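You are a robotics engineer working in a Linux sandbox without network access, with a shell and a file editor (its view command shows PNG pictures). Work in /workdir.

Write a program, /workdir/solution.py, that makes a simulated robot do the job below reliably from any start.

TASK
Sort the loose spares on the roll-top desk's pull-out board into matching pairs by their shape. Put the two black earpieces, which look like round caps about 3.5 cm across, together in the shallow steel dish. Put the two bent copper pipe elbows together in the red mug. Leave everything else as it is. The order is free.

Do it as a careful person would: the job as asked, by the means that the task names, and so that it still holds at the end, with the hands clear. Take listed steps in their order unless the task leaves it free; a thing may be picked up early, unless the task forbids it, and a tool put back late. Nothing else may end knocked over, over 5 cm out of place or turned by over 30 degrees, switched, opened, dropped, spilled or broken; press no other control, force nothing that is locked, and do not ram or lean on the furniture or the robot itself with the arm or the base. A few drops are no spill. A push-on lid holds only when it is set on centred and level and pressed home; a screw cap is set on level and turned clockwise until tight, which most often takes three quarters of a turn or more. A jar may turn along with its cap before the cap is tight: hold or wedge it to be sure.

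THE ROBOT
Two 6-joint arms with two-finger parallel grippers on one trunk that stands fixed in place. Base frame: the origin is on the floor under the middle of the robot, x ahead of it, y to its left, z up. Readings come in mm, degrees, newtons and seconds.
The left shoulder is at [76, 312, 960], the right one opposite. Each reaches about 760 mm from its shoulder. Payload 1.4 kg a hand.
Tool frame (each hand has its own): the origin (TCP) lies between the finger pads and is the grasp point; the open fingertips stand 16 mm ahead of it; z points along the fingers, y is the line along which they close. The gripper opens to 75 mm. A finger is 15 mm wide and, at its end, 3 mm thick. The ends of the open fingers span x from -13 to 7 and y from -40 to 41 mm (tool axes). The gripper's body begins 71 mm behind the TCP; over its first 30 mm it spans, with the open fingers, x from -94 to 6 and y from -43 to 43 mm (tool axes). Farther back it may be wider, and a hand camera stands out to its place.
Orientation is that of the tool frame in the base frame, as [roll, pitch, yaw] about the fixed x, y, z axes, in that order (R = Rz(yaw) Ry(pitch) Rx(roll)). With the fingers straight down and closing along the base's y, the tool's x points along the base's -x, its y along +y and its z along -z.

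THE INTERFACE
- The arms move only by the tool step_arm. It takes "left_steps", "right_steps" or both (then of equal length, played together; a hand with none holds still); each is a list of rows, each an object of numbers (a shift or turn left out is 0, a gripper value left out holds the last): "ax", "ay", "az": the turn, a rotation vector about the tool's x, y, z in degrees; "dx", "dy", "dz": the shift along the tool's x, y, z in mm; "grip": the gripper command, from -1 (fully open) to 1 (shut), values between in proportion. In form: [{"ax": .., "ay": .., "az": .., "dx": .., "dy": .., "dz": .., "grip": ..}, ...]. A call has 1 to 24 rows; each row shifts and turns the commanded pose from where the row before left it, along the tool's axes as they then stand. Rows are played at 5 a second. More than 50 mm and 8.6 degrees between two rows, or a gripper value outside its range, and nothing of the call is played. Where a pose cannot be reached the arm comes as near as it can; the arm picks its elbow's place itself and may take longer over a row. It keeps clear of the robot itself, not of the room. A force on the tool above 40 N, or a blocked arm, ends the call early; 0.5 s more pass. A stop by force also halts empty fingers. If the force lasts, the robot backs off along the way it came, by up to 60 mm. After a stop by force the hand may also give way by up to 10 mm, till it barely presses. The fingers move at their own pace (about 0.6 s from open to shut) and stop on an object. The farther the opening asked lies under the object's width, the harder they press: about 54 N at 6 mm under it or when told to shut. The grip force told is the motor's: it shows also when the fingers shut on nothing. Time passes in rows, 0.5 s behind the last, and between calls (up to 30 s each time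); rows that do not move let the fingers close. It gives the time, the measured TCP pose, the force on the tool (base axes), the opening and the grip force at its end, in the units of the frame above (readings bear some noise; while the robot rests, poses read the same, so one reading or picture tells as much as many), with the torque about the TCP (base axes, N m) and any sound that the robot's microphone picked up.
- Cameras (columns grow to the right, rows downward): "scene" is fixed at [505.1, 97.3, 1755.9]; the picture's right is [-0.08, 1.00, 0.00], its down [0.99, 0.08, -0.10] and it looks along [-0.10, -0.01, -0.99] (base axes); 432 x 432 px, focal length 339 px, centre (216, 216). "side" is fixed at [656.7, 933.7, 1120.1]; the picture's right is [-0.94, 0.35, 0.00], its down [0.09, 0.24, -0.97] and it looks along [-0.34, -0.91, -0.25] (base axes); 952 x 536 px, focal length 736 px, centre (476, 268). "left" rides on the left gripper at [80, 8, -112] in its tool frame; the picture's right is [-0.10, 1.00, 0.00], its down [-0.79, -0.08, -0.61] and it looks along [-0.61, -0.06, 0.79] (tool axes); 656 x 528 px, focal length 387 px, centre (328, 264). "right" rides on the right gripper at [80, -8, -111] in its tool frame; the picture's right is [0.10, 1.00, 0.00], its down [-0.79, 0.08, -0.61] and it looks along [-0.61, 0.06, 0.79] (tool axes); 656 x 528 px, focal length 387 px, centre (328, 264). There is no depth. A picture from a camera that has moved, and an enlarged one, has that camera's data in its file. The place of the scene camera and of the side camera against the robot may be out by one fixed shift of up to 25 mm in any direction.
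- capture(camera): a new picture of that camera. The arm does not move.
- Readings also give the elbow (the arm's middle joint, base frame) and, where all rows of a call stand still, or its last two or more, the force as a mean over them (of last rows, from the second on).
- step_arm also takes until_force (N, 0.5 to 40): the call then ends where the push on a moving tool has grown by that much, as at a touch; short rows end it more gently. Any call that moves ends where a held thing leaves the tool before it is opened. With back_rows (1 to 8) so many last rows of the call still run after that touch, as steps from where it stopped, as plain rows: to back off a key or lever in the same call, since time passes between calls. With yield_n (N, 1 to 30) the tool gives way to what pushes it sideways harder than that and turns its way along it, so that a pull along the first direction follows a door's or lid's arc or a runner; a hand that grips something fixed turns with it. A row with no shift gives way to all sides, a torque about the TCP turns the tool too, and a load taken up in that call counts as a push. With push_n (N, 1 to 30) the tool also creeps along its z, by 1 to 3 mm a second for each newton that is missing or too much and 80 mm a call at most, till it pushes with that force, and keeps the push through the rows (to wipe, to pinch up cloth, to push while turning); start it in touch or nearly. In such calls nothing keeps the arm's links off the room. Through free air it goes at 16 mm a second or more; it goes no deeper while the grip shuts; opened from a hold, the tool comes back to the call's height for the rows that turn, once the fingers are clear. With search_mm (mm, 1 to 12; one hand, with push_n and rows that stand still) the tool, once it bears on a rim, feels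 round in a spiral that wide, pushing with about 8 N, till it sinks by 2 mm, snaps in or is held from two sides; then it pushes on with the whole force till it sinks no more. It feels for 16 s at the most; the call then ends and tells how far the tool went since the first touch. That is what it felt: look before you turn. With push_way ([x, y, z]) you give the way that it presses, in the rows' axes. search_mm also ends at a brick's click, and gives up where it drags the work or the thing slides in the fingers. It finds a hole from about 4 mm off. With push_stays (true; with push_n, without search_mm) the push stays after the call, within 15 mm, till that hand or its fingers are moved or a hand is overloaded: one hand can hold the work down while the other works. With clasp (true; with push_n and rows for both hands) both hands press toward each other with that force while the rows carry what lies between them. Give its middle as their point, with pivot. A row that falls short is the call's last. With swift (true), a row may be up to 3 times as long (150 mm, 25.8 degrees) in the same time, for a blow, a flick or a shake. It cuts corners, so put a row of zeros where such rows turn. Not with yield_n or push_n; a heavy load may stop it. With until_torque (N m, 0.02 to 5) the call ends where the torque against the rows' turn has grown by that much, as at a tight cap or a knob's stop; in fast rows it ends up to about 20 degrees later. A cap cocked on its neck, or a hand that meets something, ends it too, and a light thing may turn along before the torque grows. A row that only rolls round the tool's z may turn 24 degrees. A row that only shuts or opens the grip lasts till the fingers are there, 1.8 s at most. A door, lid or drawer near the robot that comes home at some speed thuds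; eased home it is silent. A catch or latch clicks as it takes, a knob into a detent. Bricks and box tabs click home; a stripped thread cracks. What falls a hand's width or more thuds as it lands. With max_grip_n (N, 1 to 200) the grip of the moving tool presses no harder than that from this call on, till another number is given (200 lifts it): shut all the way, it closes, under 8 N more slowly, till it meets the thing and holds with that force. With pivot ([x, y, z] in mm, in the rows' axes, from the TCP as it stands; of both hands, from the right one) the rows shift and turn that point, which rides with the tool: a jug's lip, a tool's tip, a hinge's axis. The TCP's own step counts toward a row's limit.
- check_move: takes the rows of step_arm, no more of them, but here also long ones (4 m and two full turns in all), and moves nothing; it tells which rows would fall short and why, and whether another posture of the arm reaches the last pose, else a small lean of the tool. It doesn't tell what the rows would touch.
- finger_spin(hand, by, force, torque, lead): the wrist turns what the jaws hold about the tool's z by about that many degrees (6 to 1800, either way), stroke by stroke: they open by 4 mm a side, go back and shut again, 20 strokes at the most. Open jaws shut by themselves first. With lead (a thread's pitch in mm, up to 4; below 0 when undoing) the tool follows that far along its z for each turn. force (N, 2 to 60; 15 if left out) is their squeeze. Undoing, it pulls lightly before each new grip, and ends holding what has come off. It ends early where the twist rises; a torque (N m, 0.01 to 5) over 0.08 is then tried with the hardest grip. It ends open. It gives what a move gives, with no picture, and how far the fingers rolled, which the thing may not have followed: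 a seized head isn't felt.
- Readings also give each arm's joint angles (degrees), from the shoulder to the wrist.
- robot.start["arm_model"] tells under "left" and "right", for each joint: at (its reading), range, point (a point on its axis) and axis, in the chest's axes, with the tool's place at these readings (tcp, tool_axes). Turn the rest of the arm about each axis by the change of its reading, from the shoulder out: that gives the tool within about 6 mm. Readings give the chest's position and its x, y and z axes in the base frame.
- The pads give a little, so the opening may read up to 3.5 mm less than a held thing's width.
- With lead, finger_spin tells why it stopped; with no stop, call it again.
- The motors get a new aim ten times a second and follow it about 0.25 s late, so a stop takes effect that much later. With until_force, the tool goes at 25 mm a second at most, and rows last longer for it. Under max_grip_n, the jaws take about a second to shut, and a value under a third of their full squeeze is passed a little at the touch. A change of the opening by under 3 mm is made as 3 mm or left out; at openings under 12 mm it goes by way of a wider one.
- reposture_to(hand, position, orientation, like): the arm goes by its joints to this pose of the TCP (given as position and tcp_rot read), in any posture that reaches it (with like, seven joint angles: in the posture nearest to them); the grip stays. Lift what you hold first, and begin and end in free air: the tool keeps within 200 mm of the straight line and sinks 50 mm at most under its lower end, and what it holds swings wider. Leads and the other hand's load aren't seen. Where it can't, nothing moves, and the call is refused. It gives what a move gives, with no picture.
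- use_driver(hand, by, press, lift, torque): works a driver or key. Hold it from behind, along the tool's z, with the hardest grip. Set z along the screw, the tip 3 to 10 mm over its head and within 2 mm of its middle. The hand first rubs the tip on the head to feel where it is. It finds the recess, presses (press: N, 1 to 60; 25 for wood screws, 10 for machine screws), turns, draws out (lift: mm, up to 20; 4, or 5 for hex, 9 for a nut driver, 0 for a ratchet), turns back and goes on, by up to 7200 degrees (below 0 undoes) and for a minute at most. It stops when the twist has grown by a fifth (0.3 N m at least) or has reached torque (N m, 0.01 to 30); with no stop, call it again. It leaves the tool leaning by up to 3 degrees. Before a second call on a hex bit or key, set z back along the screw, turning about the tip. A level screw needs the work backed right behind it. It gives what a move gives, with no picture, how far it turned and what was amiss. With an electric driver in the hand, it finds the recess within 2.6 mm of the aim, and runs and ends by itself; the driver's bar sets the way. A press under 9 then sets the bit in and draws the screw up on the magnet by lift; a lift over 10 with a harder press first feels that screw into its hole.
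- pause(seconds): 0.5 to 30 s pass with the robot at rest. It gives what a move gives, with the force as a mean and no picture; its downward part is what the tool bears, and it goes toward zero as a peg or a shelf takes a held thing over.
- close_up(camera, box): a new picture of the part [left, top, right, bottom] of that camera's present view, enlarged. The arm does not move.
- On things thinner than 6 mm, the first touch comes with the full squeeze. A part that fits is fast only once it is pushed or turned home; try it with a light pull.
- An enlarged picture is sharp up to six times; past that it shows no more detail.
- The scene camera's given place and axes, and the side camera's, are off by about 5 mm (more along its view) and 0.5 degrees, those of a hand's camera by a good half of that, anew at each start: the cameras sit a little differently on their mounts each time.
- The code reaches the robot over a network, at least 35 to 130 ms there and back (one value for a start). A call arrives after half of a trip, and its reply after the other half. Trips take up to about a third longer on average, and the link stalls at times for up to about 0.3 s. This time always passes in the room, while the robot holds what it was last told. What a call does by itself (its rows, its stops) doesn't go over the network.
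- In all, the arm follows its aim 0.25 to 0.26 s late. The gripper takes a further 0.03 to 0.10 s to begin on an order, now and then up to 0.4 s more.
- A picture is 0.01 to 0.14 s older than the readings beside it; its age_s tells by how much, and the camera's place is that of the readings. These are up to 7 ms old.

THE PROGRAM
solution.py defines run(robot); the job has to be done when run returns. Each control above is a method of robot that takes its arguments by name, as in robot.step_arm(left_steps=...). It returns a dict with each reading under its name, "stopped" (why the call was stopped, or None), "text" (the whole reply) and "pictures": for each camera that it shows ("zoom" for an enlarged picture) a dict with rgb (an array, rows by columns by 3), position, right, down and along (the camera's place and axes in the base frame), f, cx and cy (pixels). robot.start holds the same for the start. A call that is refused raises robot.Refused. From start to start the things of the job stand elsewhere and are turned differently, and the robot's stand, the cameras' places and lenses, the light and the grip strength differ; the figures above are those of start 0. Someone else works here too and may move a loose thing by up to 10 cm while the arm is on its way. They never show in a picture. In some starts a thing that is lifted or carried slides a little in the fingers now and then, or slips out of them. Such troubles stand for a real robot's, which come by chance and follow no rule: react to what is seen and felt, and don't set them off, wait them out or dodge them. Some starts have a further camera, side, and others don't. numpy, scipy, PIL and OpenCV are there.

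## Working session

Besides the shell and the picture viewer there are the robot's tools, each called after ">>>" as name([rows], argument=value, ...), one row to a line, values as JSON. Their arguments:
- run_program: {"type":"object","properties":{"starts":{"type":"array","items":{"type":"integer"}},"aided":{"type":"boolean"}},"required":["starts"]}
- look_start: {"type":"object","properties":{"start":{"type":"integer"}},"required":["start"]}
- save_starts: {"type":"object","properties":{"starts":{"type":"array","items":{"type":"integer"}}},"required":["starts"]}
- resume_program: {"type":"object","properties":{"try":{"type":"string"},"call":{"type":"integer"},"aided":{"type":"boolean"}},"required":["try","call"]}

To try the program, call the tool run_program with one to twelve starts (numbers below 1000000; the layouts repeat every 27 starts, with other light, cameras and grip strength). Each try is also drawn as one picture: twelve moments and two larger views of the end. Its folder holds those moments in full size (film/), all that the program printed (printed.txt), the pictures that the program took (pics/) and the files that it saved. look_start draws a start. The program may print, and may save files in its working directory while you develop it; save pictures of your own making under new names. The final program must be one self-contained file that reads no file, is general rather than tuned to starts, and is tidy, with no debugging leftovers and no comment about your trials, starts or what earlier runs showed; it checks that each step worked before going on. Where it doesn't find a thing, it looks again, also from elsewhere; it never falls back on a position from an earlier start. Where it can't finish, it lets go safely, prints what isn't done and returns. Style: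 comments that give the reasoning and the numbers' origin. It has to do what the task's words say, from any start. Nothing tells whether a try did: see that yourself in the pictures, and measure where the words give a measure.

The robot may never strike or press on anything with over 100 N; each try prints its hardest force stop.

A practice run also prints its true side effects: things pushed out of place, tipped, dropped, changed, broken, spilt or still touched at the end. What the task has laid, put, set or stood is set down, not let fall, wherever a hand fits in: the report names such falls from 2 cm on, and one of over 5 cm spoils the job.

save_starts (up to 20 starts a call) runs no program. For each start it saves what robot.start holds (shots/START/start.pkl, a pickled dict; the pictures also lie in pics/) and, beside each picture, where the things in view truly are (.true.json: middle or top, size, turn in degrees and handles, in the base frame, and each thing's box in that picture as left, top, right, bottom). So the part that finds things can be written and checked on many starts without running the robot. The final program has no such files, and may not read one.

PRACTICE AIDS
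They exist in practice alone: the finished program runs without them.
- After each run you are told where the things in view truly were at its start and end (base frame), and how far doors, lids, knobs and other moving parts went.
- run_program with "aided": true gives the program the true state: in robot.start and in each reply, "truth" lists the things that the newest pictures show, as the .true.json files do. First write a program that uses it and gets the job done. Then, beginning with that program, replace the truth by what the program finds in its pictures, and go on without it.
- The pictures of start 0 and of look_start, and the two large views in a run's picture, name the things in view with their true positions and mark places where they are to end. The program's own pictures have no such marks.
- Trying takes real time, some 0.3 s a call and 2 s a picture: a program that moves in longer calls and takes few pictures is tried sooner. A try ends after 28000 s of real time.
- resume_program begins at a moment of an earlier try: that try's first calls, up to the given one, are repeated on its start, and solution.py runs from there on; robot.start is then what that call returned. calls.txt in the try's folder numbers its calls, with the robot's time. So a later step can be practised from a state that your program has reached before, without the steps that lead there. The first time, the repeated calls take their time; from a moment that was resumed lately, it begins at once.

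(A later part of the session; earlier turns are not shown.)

View /workdir/v/a.png

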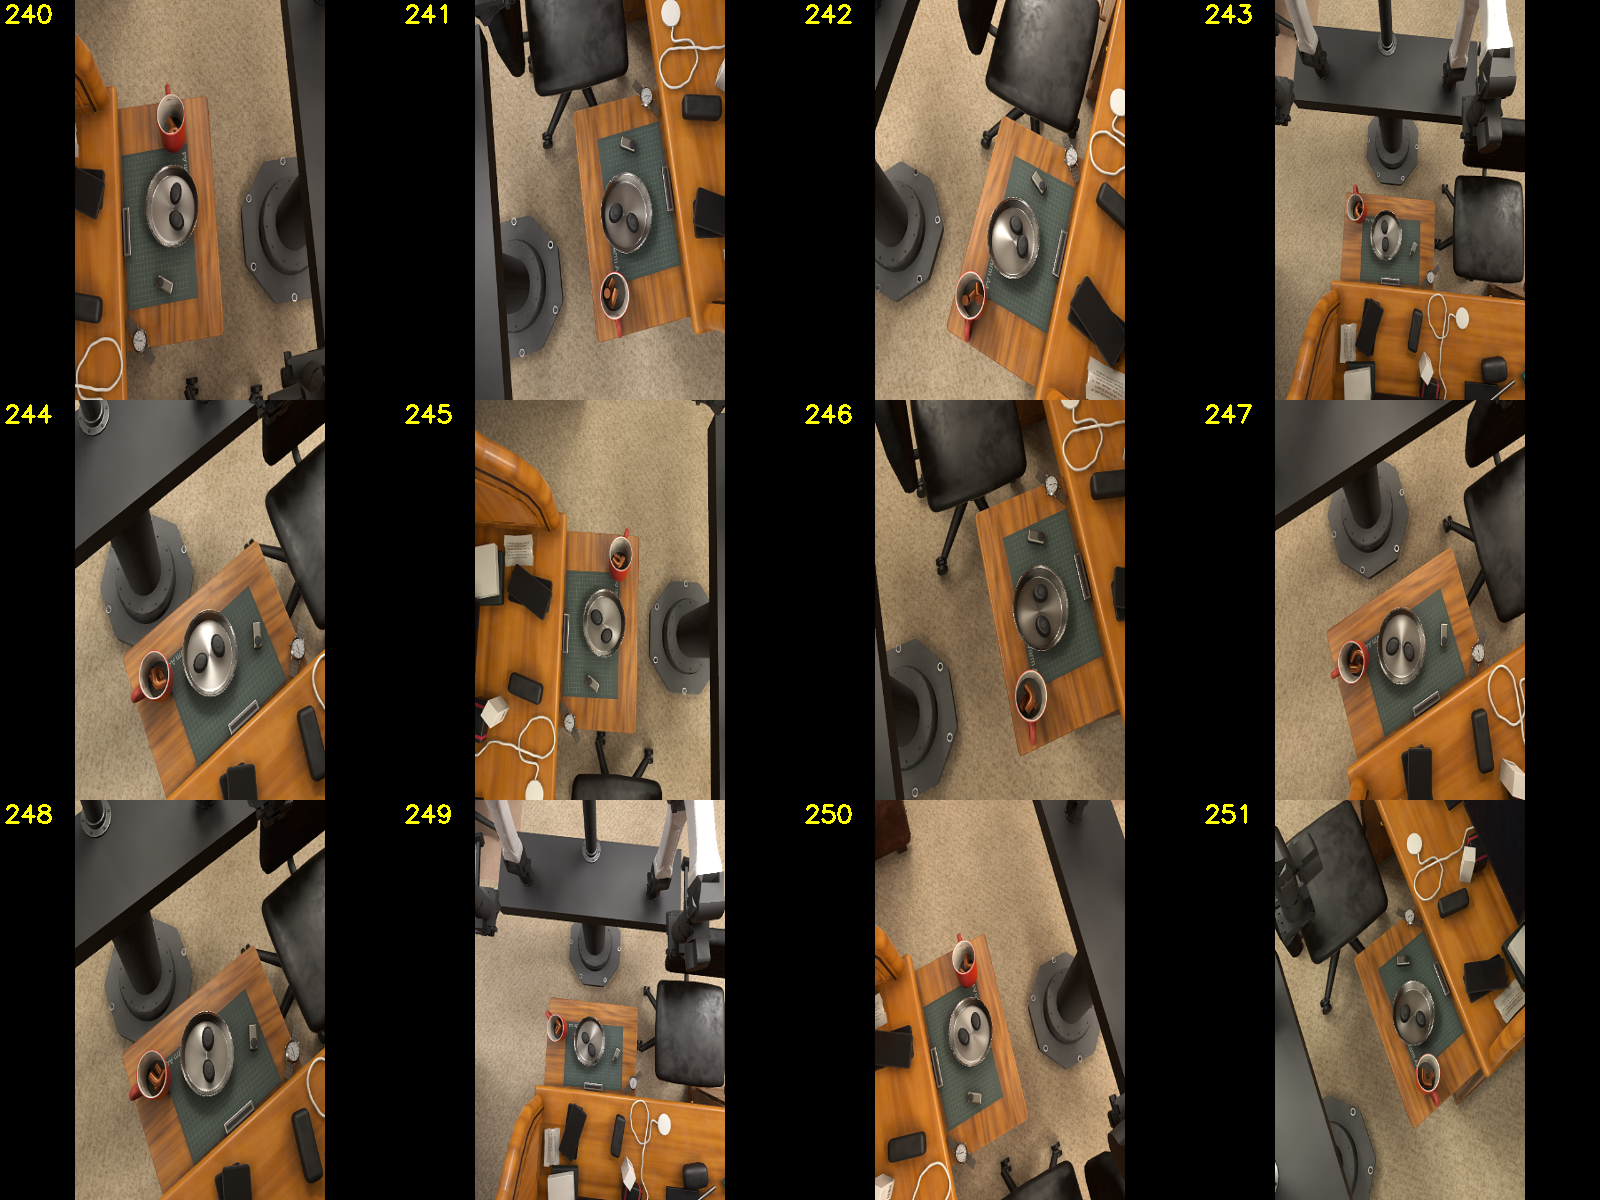

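View /workdir/v/b.png

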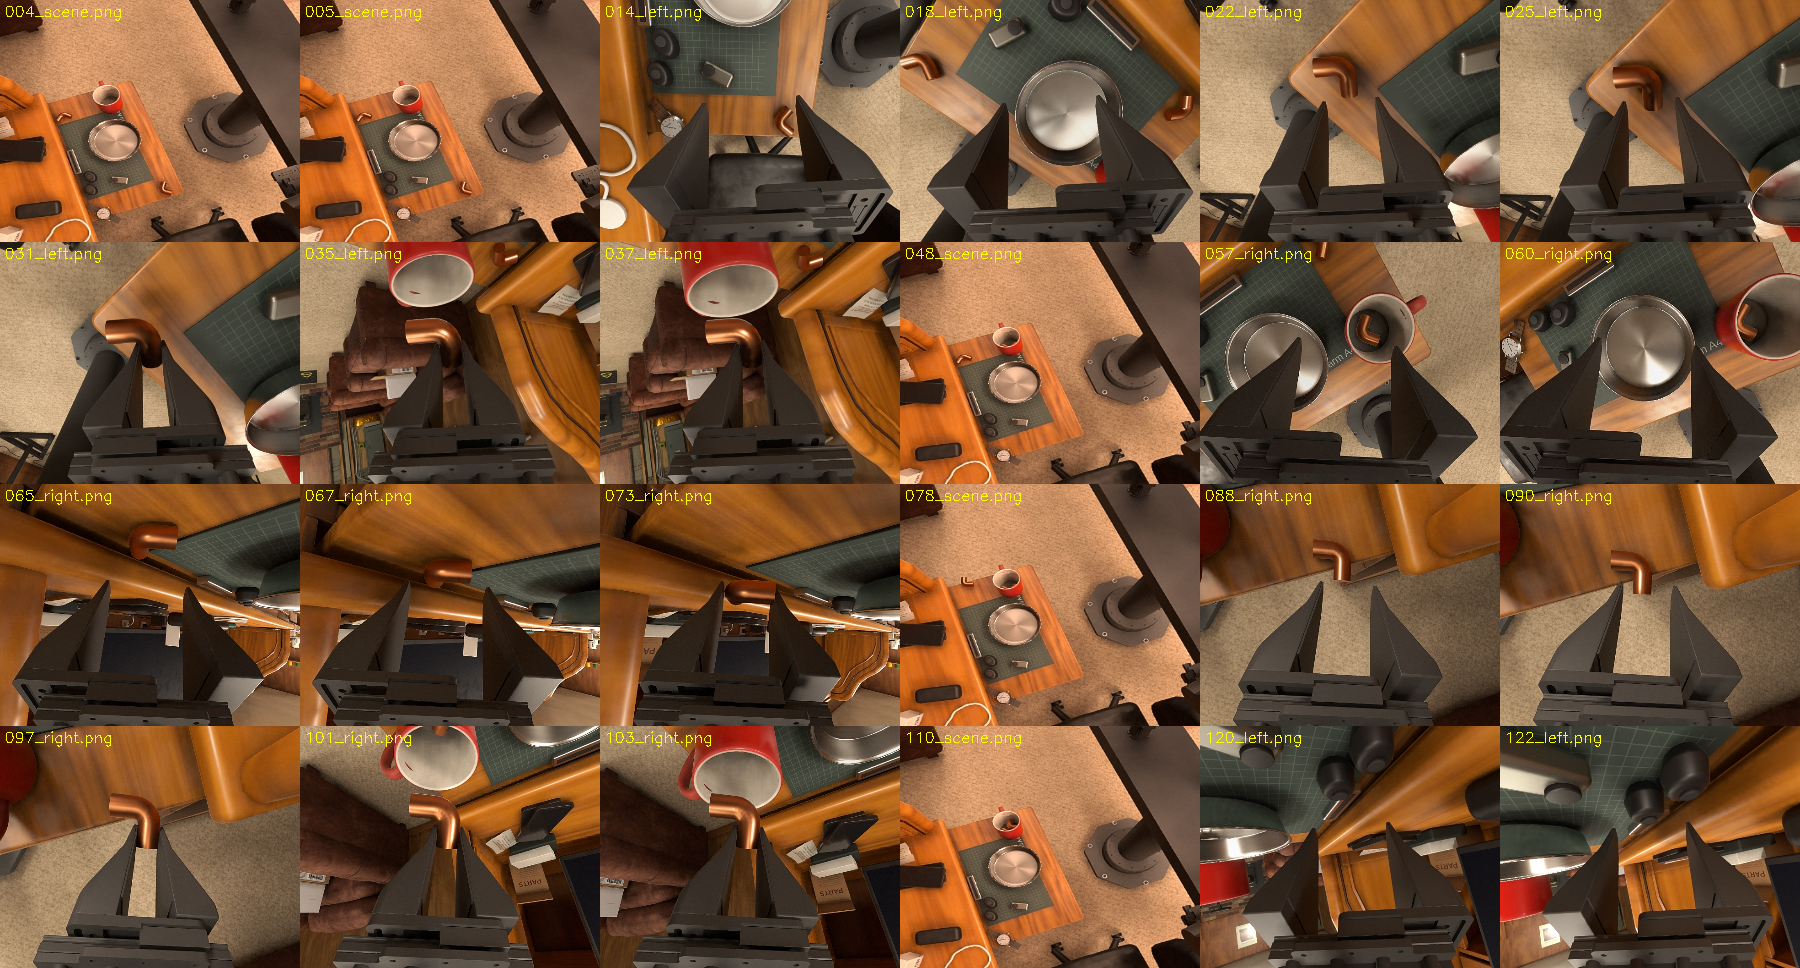

